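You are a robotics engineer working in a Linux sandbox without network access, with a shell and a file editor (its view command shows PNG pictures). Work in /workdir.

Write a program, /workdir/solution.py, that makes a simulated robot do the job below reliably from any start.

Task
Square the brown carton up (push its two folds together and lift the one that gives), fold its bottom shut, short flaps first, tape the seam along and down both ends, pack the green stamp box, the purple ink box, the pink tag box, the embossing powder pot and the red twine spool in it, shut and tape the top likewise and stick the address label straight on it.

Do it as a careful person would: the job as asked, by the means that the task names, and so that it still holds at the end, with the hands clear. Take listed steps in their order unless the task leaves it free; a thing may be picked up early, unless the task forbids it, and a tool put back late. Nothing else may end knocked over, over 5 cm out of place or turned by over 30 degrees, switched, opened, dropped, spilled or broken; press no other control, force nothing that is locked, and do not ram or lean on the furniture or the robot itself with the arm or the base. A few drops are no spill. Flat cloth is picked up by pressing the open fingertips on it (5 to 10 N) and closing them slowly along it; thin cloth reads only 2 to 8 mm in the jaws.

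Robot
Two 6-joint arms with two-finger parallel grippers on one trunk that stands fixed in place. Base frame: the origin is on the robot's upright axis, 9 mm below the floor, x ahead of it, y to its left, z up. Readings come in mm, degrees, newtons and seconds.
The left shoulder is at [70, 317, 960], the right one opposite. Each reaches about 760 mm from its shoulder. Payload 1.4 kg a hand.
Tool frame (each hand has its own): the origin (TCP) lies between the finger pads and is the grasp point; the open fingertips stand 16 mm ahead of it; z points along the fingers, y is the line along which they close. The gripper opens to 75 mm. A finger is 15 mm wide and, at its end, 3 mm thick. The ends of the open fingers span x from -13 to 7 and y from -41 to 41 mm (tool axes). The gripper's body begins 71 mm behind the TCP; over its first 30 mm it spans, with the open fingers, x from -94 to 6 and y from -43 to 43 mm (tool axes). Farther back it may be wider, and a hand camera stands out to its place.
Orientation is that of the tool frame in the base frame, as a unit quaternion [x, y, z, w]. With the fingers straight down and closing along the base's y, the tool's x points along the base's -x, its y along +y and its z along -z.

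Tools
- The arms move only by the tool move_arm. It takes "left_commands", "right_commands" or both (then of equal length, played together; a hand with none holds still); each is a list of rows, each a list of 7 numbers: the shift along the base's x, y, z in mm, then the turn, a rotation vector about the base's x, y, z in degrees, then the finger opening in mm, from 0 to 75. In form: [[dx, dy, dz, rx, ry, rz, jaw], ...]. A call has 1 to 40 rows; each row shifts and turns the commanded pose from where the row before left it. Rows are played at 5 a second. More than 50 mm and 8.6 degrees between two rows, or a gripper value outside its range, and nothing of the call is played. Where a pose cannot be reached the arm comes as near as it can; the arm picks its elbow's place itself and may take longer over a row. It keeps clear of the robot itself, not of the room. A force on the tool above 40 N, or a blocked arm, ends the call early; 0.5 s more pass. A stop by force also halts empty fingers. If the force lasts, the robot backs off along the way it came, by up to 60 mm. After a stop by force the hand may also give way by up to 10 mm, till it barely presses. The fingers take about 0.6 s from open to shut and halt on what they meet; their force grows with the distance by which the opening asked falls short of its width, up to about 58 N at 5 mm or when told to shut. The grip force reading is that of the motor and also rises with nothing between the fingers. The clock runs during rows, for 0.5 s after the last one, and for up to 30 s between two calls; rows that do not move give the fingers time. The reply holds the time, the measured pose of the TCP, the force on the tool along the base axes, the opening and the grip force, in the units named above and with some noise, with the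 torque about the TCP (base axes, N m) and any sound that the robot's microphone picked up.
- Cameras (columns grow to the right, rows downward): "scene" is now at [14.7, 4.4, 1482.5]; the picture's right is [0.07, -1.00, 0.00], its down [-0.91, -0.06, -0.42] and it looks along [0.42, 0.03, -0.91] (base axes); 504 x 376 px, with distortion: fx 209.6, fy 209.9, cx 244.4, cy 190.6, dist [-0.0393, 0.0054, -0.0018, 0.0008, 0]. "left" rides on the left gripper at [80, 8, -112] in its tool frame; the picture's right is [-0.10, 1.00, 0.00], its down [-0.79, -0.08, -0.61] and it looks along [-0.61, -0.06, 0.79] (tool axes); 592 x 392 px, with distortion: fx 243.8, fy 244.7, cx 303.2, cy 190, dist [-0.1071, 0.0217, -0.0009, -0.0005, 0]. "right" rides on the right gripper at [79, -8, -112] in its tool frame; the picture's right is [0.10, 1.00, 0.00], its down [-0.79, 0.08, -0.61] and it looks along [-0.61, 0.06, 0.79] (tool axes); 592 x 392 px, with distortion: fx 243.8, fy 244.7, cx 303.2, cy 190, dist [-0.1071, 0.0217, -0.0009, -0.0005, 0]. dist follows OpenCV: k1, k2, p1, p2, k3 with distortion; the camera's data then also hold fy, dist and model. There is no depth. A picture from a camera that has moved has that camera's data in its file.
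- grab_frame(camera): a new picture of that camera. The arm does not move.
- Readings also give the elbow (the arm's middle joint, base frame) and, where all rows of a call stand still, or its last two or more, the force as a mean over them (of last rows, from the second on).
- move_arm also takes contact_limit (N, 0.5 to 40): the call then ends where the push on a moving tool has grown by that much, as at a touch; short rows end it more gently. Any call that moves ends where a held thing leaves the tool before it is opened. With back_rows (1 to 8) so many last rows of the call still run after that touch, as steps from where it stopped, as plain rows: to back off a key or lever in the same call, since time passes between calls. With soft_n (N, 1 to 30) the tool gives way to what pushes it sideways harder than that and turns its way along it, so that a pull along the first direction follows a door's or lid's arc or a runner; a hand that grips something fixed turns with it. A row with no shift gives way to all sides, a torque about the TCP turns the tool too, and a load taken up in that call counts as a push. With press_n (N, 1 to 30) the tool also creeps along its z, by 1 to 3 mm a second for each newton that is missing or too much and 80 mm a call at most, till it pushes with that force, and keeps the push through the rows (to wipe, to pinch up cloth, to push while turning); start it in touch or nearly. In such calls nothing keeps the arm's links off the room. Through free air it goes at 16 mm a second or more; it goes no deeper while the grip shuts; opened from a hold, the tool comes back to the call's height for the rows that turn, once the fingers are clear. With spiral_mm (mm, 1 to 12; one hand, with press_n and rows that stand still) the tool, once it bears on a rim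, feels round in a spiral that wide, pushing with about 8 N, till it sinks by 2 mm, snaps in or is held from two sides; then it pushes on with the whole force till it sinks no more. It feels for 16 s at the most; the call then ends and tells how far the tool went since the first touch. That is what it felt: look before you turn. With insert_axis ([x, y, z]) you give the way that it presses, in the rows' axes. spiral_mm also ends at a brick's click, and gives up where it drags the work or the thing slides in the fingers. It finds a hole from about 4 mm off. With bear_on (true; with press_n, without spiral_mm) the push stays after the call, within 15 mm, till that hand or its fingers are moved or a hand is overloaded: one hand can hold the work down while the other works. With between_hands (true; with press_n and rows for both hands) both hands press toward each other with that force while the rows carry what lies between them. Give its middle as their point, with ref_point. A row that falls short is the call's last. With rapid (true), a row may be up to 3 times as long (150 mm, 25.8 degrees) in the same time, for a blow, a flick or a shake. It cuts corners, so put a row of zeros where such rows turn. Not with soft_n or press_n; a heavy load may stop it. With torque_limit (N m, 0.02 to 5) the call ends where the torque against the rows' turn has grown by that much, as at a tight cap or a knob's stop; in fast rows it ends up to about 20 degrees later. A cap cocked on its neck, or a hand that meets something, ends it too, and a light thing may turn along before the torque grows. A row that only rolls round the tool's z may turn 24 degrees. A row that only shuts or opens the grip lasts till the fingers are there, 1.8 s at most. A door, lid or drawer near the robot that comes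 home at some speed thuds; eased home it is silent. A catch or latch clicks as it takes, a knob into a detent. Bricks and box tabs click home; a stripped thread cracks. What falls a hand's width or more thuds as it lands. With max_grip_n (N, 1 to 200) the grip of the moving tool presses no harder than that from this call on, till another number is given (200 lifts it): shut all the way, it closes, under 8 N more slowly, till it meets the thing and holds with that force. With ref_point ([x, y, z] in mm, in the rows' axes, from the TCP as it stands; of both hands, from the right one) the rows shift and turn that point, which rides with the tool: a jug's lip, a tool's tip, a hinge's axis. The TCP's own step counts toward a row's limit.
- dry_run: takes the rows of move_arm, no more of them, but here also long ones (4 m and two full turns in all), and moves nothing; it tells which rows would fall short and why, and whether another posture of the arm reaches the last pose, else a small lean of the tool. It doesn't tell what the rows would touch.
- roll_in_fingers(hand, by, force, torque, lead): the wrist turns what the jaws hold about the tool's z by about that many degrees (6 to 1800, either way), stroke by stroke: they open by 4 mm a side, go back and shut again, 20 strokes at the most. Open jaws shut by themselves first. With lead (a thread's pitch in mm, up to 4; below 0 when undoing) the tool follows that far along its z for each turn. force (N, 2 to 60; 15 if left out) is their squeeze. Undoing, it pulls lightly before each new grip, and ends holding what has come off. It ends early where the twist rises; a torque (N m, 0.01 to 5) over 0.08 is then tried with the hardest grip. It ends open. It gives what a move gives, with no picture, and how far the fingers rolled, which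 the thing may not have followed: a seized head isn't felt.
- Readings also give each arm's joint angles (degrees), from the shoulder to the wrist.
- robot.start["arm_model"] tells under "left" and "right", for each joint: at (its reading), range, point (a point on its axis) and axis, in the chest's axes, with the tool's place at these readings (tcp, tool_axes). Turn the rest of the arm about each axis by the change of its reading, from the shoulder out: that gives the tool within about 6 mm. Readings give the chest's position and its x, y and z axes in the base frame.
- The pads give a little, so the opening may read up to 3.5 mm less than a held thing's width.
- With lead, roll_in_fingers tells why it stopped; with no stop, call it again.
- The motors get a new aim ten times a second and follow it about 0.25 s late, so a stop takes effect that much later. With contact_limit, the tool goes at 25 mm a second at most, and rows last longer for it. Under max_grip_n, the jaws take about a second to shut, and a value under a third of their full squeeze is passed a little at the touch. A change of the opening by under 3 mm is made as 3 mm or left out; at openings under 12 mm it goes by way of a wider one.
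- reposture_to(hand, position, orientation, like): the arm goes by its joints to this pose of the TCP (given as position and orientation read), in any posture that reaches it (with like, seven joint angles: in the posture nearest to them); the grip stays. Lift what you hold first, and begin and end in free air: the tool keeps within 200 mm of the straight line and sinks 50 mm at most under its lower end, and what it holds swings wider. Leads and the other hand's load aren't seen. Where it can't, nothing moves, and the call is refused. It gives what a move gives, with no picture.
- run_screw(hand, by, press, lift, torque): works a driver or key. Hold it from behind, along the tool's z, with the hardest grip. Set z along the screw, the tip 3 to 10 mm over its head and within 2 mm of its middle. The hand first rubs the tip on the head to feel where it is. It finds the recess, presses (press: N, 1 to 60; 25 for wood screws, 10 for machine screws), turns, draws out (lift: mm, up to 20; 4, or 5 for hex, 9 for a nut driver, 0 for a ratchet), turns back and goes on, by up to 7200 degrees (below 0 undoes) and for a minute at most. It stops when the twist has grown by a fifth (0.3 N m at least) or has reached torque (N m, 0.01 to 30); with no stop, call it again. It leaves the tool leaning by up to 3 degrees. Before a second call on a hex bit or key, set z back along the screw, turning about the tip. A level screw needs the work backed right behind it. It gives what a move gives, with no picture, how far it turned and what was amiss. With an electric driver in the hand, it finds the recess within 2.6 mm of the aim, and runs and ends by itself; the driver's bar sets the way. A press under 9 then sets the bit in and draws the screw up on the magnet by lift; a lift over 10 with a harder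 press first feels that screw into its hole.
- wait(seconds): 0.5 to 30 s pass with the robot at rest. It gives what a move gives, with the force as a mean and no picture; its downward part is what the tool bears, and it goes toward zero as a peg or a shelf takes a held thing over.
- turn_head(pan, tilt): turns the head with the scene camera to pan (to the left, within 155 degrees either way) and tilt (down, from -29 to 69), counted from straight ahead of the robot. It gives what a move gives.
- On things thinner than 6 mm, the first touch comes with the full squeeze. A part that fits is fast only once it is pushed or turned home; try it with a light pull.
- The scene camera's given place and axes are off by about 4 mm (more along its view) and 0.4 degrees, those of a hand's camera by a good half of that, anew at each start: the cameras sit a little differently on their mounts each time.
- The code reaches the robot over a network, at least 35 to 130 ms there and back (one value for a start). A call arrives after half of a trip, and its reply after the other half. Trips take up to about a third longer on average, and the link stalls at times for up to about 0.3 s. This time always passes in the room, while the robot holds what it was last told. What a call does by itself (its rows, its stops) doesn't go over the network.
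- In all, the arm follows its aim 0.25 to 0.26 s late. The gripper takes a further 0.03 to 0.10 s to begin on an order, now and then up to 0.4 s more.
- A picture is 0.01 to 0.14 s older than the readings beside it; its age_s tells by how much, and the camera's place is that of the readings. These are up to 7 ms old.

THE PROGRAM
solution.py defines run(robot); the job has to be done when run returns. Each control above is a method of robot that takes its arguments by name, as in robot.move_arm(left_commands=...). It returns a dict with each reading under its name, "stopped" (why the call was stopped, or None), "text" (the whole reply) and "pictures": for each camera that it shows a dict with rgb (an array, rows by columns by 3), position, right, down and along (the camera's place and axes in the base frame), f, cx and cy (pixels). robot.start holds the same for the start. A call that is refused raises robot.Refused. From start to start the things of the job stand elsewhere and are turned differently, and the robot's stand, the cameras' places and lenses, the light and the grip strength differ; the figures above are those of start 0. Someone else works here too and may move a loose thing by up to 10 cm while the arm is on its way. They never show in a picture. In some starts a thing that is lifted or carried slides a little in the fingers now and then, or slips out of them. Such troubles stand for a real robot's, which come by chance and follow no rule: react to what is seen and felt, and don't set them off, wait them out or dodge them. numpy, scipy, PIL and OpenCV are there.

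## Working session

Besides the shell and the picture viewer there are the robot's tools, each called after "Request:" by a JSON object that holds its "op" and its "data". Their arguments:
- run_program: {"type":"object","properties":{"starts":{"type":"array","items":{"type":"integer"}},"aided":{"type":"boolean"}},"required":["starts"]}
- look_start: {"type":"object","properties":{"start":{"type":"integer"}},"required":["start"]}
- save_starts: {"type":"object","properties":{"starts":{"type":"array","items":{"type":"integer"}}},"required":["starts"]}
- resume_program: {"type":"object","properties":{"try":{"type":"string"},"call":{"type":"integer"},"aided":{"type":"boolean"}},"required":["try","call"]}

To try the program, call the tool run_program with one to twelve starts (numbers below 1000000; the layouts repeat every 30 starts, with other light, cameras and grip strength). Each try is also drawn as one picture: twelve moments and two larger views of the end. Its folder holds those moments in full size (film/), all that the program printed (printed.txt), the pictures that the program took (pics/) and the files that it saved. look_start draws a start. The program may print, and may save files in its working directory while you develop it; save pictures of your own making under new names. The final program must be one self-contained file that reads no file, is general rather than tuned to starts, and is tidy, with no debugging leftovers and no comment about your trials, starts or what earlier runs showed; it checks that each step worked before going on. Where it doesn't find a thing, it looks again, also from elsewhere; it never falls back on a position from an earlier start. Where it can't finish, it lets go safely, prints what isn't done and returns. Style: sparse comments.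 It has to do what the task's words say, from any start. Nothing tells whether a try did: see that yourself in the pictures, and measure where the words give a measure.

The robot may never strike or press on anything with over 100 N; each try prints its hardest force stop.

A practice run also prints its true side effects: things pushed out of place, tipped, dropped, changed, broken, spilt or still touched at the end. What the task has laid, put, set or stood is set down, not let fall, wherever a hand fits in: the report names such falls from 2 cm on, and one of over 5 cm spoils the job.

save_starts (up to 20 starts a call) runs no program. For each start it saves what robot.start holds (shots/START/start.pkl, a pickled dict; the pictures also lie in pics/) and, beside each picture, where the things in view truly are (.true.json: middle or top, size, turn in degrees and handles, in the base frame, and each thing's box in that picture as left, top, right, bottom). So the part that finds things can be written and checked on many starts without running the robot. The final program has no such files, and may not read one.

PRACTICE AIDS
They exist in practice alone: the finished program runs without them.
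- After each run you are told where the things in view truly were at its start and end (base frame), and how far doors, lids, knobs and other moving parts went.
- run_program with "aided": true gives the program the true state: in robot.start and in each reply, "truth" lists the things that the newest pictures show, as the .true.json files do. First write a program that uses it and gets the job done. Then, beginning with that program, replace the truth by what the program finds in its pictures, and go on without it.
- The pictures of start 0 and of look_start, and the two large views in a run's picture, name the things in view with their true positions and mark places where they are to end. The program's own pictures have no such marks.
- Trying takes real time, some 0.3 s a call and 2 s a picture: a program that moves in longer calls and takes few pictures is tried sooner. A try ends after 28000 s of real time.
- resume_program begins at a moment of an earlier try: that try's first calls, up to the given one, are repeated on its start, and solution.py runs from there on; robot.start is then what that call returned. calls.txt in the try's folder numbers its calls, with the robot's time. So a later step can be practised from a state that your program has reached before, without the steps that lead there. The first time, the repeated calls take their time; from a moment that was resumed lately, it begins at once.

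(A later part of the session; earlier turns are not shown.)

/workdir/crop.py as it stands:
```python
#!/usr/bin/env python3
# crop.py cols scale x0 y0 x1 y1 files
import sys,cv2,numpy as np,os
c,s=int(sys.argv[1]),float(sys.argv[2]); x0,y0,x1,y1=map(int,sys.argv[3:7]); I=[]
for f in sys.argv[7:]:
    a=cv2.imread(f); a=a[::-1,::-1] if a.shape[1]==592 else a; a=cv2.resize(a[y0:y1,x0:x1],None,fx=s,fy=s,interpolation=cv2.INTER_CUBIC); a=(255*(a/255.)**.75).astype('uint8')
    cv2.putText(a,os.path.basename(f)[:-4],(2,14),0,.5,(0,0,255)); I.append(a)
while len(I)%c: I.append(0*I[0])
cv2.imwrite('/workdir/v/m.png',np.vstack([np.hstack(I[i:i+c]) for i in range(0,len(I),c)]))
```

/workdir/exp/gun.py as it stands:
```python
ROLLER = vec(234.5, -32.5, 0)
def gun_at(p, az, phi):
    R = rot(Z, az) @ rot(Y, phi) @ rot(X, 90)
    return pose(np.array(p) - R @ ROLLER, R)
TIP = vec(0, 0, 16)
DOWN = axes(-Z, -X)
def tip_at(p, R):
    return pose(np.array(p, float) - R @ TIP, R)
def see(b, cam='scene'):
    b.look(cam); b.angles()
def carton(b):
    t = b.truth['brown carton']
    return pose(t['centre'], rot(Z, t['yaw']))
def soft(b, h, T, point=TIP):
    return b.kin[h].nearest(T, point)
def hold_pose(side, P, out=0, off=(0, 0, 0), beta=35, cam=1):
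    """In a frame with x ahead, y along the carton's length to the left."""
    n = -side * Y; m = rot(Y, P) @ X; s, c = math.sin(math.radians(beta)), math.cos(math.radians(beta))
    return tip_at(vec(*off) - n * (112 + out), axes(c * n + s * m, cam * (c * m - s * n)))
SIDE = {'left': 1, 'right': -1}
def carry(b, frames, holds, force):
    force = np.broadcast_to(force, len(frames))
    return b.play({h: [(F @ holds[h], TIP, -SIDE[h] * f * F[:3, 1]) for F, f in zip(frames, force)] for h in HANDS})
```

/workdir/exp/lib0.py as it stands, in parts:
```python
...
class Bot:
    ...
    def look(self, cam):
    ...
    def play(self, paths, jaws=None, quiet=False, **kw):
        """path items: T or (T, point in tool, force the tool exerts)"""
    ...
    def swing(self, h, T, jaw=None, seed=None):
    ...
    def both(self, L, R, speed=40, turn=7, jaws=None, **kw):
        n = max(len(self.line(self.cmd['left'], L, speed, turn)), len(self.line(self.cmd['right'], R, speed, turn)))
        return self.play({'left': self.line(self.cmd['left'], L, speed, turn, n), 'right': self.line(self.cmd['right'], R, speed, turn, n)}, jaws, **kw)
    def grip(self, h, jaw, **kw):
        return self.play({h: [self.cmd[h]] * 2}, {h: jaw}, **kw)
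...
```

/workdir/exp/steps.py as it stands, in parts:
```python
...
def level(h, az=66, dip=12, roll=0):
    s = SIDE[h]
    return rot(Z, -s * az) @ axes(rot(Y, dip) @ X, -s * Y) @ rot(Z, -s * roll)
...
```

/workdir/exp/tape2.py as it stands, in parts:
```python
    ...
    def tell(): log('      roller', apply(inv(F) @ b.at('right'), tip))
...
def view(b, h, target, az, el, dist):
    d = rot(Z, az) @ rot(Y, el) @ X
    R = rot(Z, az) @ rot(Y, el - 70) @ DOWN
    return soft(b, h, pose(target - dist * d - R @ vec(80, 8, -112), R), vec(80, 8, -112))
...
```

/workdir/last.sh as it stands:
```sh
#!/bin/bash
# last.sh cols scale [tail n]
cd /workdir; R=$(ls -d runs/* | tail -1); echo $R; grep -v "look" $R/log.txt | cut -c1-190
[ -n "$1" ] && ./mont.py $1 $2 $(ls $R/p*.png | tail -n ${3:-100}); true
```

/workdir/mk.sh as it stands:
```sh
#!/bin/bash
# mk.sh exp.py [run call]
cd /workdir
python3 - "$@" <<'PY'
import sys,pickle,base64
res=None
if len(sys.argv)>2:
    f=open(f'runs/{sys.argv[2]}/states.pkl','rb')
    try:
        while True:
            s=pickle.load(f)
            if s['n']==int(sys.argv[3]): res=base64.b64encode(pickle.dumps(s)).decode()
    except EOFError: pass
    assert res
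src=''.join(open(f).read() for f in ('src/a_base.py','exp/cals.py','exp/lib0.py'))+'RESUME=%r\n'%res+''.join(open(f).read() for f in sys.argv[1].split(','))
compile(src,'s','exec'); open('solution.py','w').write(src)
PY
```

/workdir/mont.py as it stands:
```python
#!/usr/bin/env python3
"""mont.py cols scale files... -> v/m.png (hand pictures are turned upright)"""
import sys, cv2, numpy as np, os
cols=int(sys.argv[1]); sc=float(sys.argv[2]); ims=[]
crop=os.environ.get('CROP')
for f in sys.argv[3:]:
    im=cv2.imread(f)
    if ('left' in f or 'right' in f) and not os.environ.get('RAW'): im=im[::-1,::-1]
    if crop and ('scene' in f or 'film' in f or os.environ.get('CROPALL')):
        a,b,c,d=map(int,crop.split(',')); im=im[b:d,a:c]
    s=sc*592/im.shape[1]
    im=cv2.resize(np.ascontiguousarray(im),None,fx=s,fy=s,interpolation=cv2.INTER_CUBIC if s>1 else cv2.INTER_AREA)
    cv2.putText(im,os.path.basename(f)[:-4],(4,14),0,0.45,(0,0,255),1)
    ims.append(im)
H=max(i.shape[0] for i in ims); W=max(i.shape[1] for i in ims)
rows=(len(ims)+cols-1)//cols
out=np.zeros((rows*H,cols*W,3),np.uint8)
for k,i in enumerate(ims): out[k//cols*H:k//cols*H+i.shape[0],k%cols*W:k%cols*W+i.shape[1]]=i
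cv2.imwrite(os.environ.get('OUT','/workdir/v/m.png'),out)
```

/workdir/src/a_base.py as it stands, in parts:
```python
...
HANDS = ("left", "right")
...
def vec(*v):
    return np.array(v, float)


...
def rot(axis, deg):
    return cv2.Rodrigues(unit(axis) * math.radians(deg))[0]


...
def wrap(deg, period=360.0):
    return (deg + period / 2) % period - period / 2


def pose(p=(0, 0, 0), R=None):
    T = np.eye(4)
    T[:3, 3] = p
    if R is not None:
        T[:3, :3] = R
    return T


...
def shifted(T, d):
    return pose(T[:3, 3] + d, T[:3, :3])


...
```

View /workdir/v/m.png

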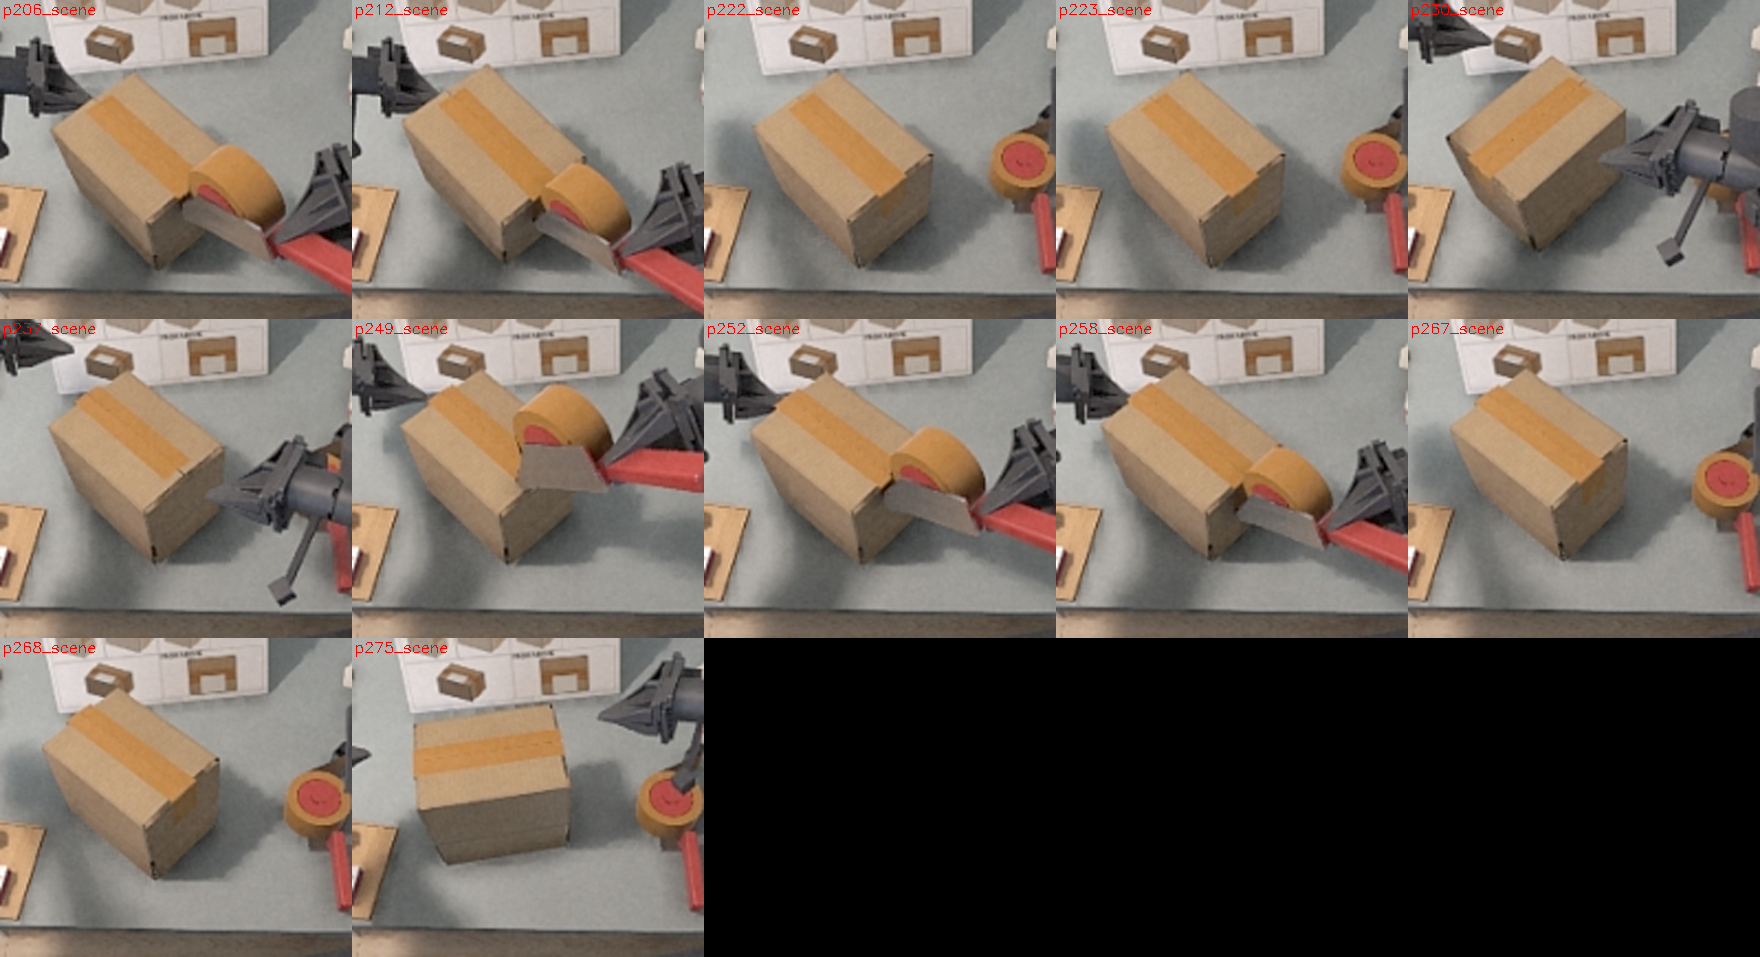

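```bash
cd /workdir
cat >> exp/tape2.py <<'E'
def roll2(b, A, grip, edge, back, force=5, stops=(35, 60, 90)):
    def at(p, out): return [soft(b, h, A @ tip_at(vec(p[0], SIDE[h] * (110 + out), p[2]), level(h, 66, 14))) for h in HANDS]
    def P(a): return vec(edge - back * min(1, a / 35), 0, 0) + rot(Y, a) @ vec(grip[0] - edge, 0, grip[1])
    def sq(af): b.play({h: [(at(P(a), 0)[i], TIP, -SIDE[h] * f * A[:3, 1]) for a, f in af] for i, h in enumerate(HANDS)})
    b.both(*at(P(0) + 30 * Z, 40), jaws={'left': 0, 'right': 0}, quiet=True); b.both(*at(P(0), 15), speed=20, quiet=True)
    b.both(*at(P(0), 0), speed=5, quiet=True)
    sq([(0, f) for f in np.linspace(0, force, 4)]); a0 = 0
    for a in stops:
        sq([(x, force) for x in np.linspace(a0, a, 2 + (a - a0) // (2 if a <= 35 else 4))]); see(b); a0 = a
    sq([(90, f) for f in np.linspace(force, 0, 4)])
    b.both(*at(P(90), 40), speed=10, quiet=True); see(b)
E
cat > exp/e35.py <<'E'
def run(robot):
    b = Bot(robot, 9); _p = b.play; b.play = lambda *a, **k: _p(*a, **dict(k, quiet=True))
    roll2(b, pose((475, 4, 739)), (-55, 112), 78, 167, stops=(20, 35, 50, 70, 90)); b.tell('inside')
    if robot.__class__.__name__ == 'R': x, y, yaw = 510, 4, 0
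    else: t = b.truth['brown carton']; x, y, yaw = t['centre'][0] - 3, t['centre'][1] - 5, wrap(t['yaw'] - 90, 180)
    roll2(b, pose((x, y, 739), rot(Z, yaw)), (-36, 72), 55, 167, stops=(20, 35, 50, 70, 90)); b.tell('inside')
E
./mk.sh exp/gun.py,exp/steps.py,exp/tape2.py,exp/e35.py 041_start9 275 && OMP_NUM_THREADS=1 python3 fake.py 9
```

```text
(no output)
```

Request:
{"op": "resume_program", "data": {"try": "041_start9", "call": 275, "aided": true}}

```text
start 9: the program ran to its end; ended at 440 s after 34 calls; force stops 0; side effects: none; picture: runs/042_start9/film.png
truly, at the start (base frame, mm): brown carton middle [471.0, 29.0, 742.0], turned -91.0 degrees; green stamp box middle [448.0, 426.0, 762.0], turned -21.0 degrees; brown carton inside top [426.0, 30.0, 819.0], turned -91.0 degrees; purple ink box middle [417.0, 344.0, 760.0], turned -21.0 degrees; pink tag box middle [385.0, 259.0, 758.0], turned -21.0 degrees; embossing powder pot middle [510.0, 358.0, 766.0], turned -21.0 degrees; red twine spool middle [476.0, 269.0, 767.0], turned -21.0 degrees; address label middle [432.0, -468.0, 816.0], turned -102.0 degrees; red tape gun middle [393.0, -287.0, 770.0], turned -11.0 degrees; label feeder middle [458.0, -474.0, 778.0], turned -102.0 degrees; brown carton right bottom flap middle [382.0, -150.0, 745.0], turned to -0.0 degrees (shut 90.0, open 0.0); brown carton back bottom flap middle [379.0, -119.0, 752.0], turned to 0.0 degrees (shut 90.0, open 0.0); order goods board middle [449.0, 327.0, 746.0], turned -21.0 degrees; brown carton back wall middle [468.0, -121.0, 752.0], turned to 178.0 degrees (shut 90.0, open 0.0); brown carton back top flap middle [556.0, -123.0, 752.0], turned to 0.0 degrees (shut 90.0, open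 0.0)
truly, at the end (base frame, mm): brown carton middle [551.0, 15.0, 793.0], turned -86.0 degrees; green stamp box middle [438.0, 445.0, 762.0], turned -17.0 degrees; purple ink box middle [412.0, 361.0, 760.0], turned -17.0 degrees; pink tag box middle [386.0, 275.0, 758.0], turned -17.0 degrees; red twine spool middle [476.0, 290.0, 767.0], turned -17.0 degrees; address label middle [432.0, -468.0, 816.0], turned -102.0 degrees; brown carton right wall middle [481.0, -97.0, 798.0], turned to 89.7 degrees (shut 90.0, open 0.0); brown carton left wall middle [467.0, 116.0, 798.0], turned to 89.7 degrees (shut 90.0, open 0.0); brown carton right top flap middle [487.0, -96.0, 882.0], turned to -0.0 degrees (shut 90.0, open 0.0); brown carton left top flap middle [472.0, 116.0, 882.0], turned to 1.3 degrees (shut 90.0, open 0.0); brown carton right bottom flap middle [476.0, -59.0, 751.0], turned to 89.5 degrees (shut 90.0, open 0.0); brown carton left bottom flap middle [467.0, 78.0, 751.0], turned to 89.5 degrees (shut 90.0, open 0.0); red tape gun middle [396.0, -282.0, 770.0], turned -10.0 degrees; brown carton back wall middle [398.0, 4.0, 802.0], turned to 90.3 degrees (shut 90.0, open 0.0); brown carton back top flap middle [404.0, 5.0, 891.0], turned to 1.1 degrees (shut 90.0, open 0.0); brown carton back bottom flap middle [433.0, 7.0, 747.0], turned to 86.5 degrees (shut 90.0, open 0.0)
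truly, parts that move: brown carton right bottom flap turns from 90 (shut) to 0 (open) degrees: -0 at the start, -0 to 89.5 on the way, 89.5 at the end; brown carton back bottom flap turns from 90 (shut) to 0 (open) degrees: 0 at the start, 0 to 86.6 on the way, 86.5 at the end; brown carton back wall turns from 90 (shut) to 0 (open) degrees: 178 at the start, 90.3 to 178 on the way, 90.3 at the end; brown carton back top flap turns from 90 (shut) to 0 (open) degrees: 0 at the start, 0 to 4.5 on the way, 1.1 at the end; brown carton right wall turns from 90 (shut) to 0 (open) degrees: 89.7 at the start, 89.7 to 89.7 on the way, 89.7 at the end; brown carton right top flap turns from 90 (shut) to 0 (open) degrees: -0 at the start, -0 to -0 on the way, -0 at the end; brown carton front bottom flap turns from 90 (shut) to 0 (open) degrees: 87 at the start, 86.8 to 87 on the way, 86.8 at the end; brown carton front top flap turns from 90 (shut) to 0 (open) degrees: -0 at the start, -0.1 to 1.2 on the way, 1.2 at the end
```

```bash
cd /workdir && ./last.sh | cut -c1-150; ./crop.py 6 1.5 130 85 320 240 runs/042_start9/p*scene.png
```

```text
runs/042_start9
       BB=86 FB=86 FT=1 LB=89 LT=1 LW=89 RB=89 RT=0 RW=89 ([357.0, 8.0, 906.0], -89.0, 107)
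       BB=86 BW=90 FB=86 FT=1 LT=1 LW=89 RB=89 RT=0 RW=89 ([330.0, 8.0, 926.0], -89.0, 118)
       BB=86 BT=2 BW=90 FB=86 FT=1 LT=1 LW=89 RB=89 RT=0 RW=89 ([379.0, 9.0, 937.0], -90.0, 133)
       BB=86 BT=4 BW=90 FB=86 FT=1 LT=1 LW=89 RB=89 RT=0 RW=89 ([448.0, 9.0, 932.0], -89.0, 152)
       BB=86 BW=90 FB=86 FT=1 LT=1 LW=89 RB=89 RT=0 RW=89 ([511.0, 12.0, 898.0], -88.0, 179)
       BB=86 FB=86 FT=1 LT=1 LW=89 RB=89 RT=0 RW=89 ([510.0, 11.0, 896.0], -88.0, 180)
       BB=86 BT=1 BW=90 FB=86 FT=1 LT=1 LW=89 RB=89 RT=0 RW=89 ([463.0, 11.0, 905.0], -88.0, 166)
       BT=1 BW=90 FT=1 LB=89 LT=1 LW=89 RB=89 RT=0 RW=89 ([433.0, 11.0, 904.0], -88.0, 152)
       BB=86 BT=1 BW=90 FT=1 LB=89 LT=1 LW=89 RB=89 RT=0 RW=89 ([473.0, 13.0, 895.0], -87.0, 140)
       BB=86 BT=1 BW=90 FT=1 LB=89 LT=1 LW=89 RB=89 RT=0 RW=89 ([521.0, 13.0, 862.0], -87.0, 119)
       BB=86 BT=1 BW=90 FB=86 FT=1 LB=89 LT=1 LW=89 RB=89 RT=0 RW=89 ([549.0, 15.0, 800.0], -86.0, 90)
       BB=86 BT=1 BW=90 LB=89 LT=1 LW=89 RB=89 RT=0 RW=89 ([551.0, 15.0, 793.0], -86.0, 87)
```

View /workdir/v/m.png

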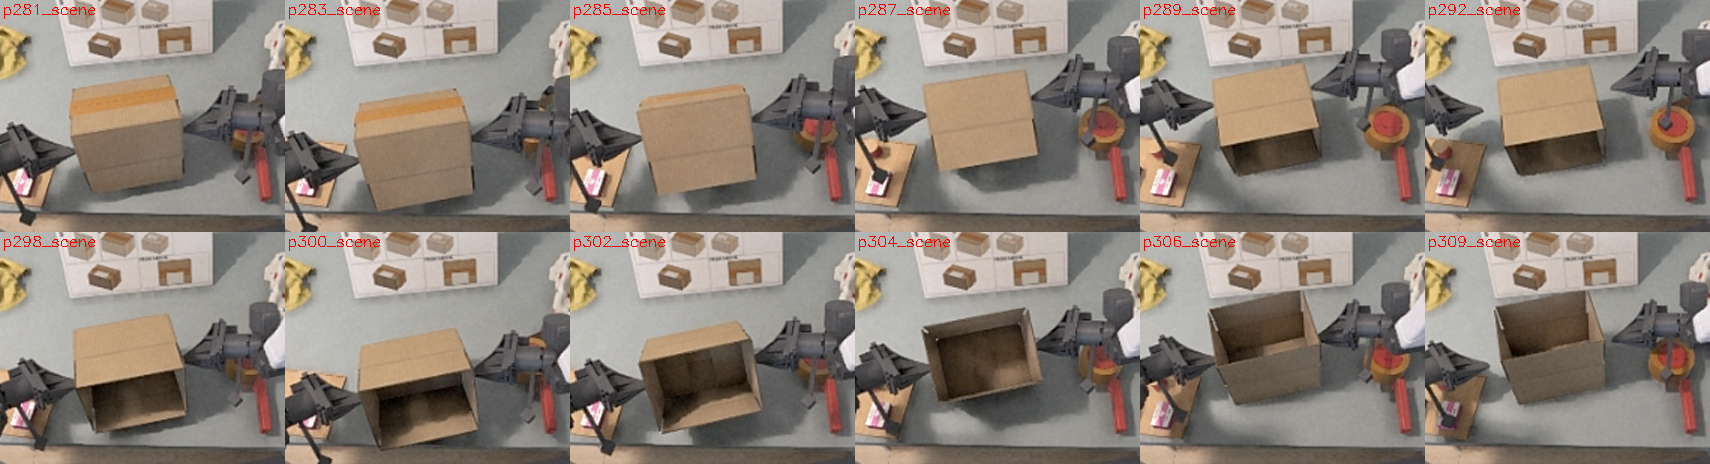

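```bash
cd /workdir
cat > exp/e36.py <<'E'
def run(robot):
    b = Bot(robot, 9); _p = b.play; b.play = lambda *a, **k: _p(*a, **dict(k, quiet=k.get('quiet', True)))
    b.both(*[shifted(b.cmd[h], 200 * Z + 80 * SIDE[h] * Y) for h in HANDS])
    P = vec(330, 90, 1010)
    b.swing('right', view(b, 'right', P + 70 * Z + 60 * X, 90, -5, 280), jaw=75)
    for az, jaw in ((-90, 75), (-90, 45), (-90, 0), (0, 0)):
        b.swing('left', pose(P, rot(Z, az) @ DOWN), jaw=jaw); b.grip('left', jaw); b.look('right')
    F = pose((474, 5, 846), rot(Z, 4))
    def at(a, r=55, up=0, lean=10):
        return [soft(b, h, F @ tip_at(vec(0, SIDE[h] * (105 - r * math.sin(math.radians(a))), r * math.cos(math.radians(a)) + up), rot(X, -SIDE[h] * lean) @ rot(Y, -25) @ DOWN)) for h in HANDS]
    for h, T in zip(HANDS, at(20, 55, 70)): b.swing(h, T, jaw=0)
    b.both(*at(20), speed=15); see(b)
    for a0, a1 in ((20, -45), (-45, -100), (-100, -150)):
        P = [at(a) for a in np.linspace(a0, a1, 10)]
        b.play({h: [p[i] for p in P] for i, h in enumerate(HANDS)}, quiet=False); see(b)
    b.both(*at(-130, 60, 120), speed=15); see(b)
E
./mk.sh exp/gun.py,exp/steps.py,exp/tape2.py,exp/e36.py 042_start9 309 && OMP_NUM_THREADS=1 python3 fake.py 9
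```

```text
(no output)
```

```bash
cd /workdir && ls && ls exp src runs | head -150
```

```text
__pycache__
crop.py
exp
fake.py
last.sh
mk.sh
mont.py
pics
runs
shots
solution.py
src
start0
v
exp:
aik.py
ba.py
ba2.py
ba3.py
cals.py
e0.py
e1.py
e10.py
e11.py
e12.py
e13.py
e14.py
e15.py
e16.py
e17.py
e18.py
e19.py
e2.py
e20.py
e21.py
e22.py
e23.py
e24.py
e25.py
e26.py
e27.py
e28.py
e29.py
e3.py
e30.py
e31.py
e32.py
e33.py
e34.py
e35.py
e36.py
e4.py
e5.py
e6.py
e7.py
e8.py
e9.py
gun.py
k.py
k1.py
kp.py
lay.py
lib0.py
ortho.py
reach2.py
reach3.py
reach4.py
steps.py
tape.py
tape2.py
tr_005_start0.pkl
tr_005_start11.pkl
tr_005_start9.pkl

runs:
003_start0
004_start0
005_start0
005_start11
005_start9
006_start9
007_start9
008_start9
009_start9
010_start9
011_start9
012_start9
013_start9
014_start9
015_start9
016_start9
017_start9
018_start9
019_start9
020_start9
021_start9
022_start9
023_start9
024_start0
024_start11
024_start9
025_start9
026_start9
027_start9
028_start9
029_start9
030_start9
031_start9
032_start9
033_start9
034_start9
035_start9
036_start9
037_start9
038_start9
039_start9
040_start9
041_start9
042_start9

src:
a_base.py
```

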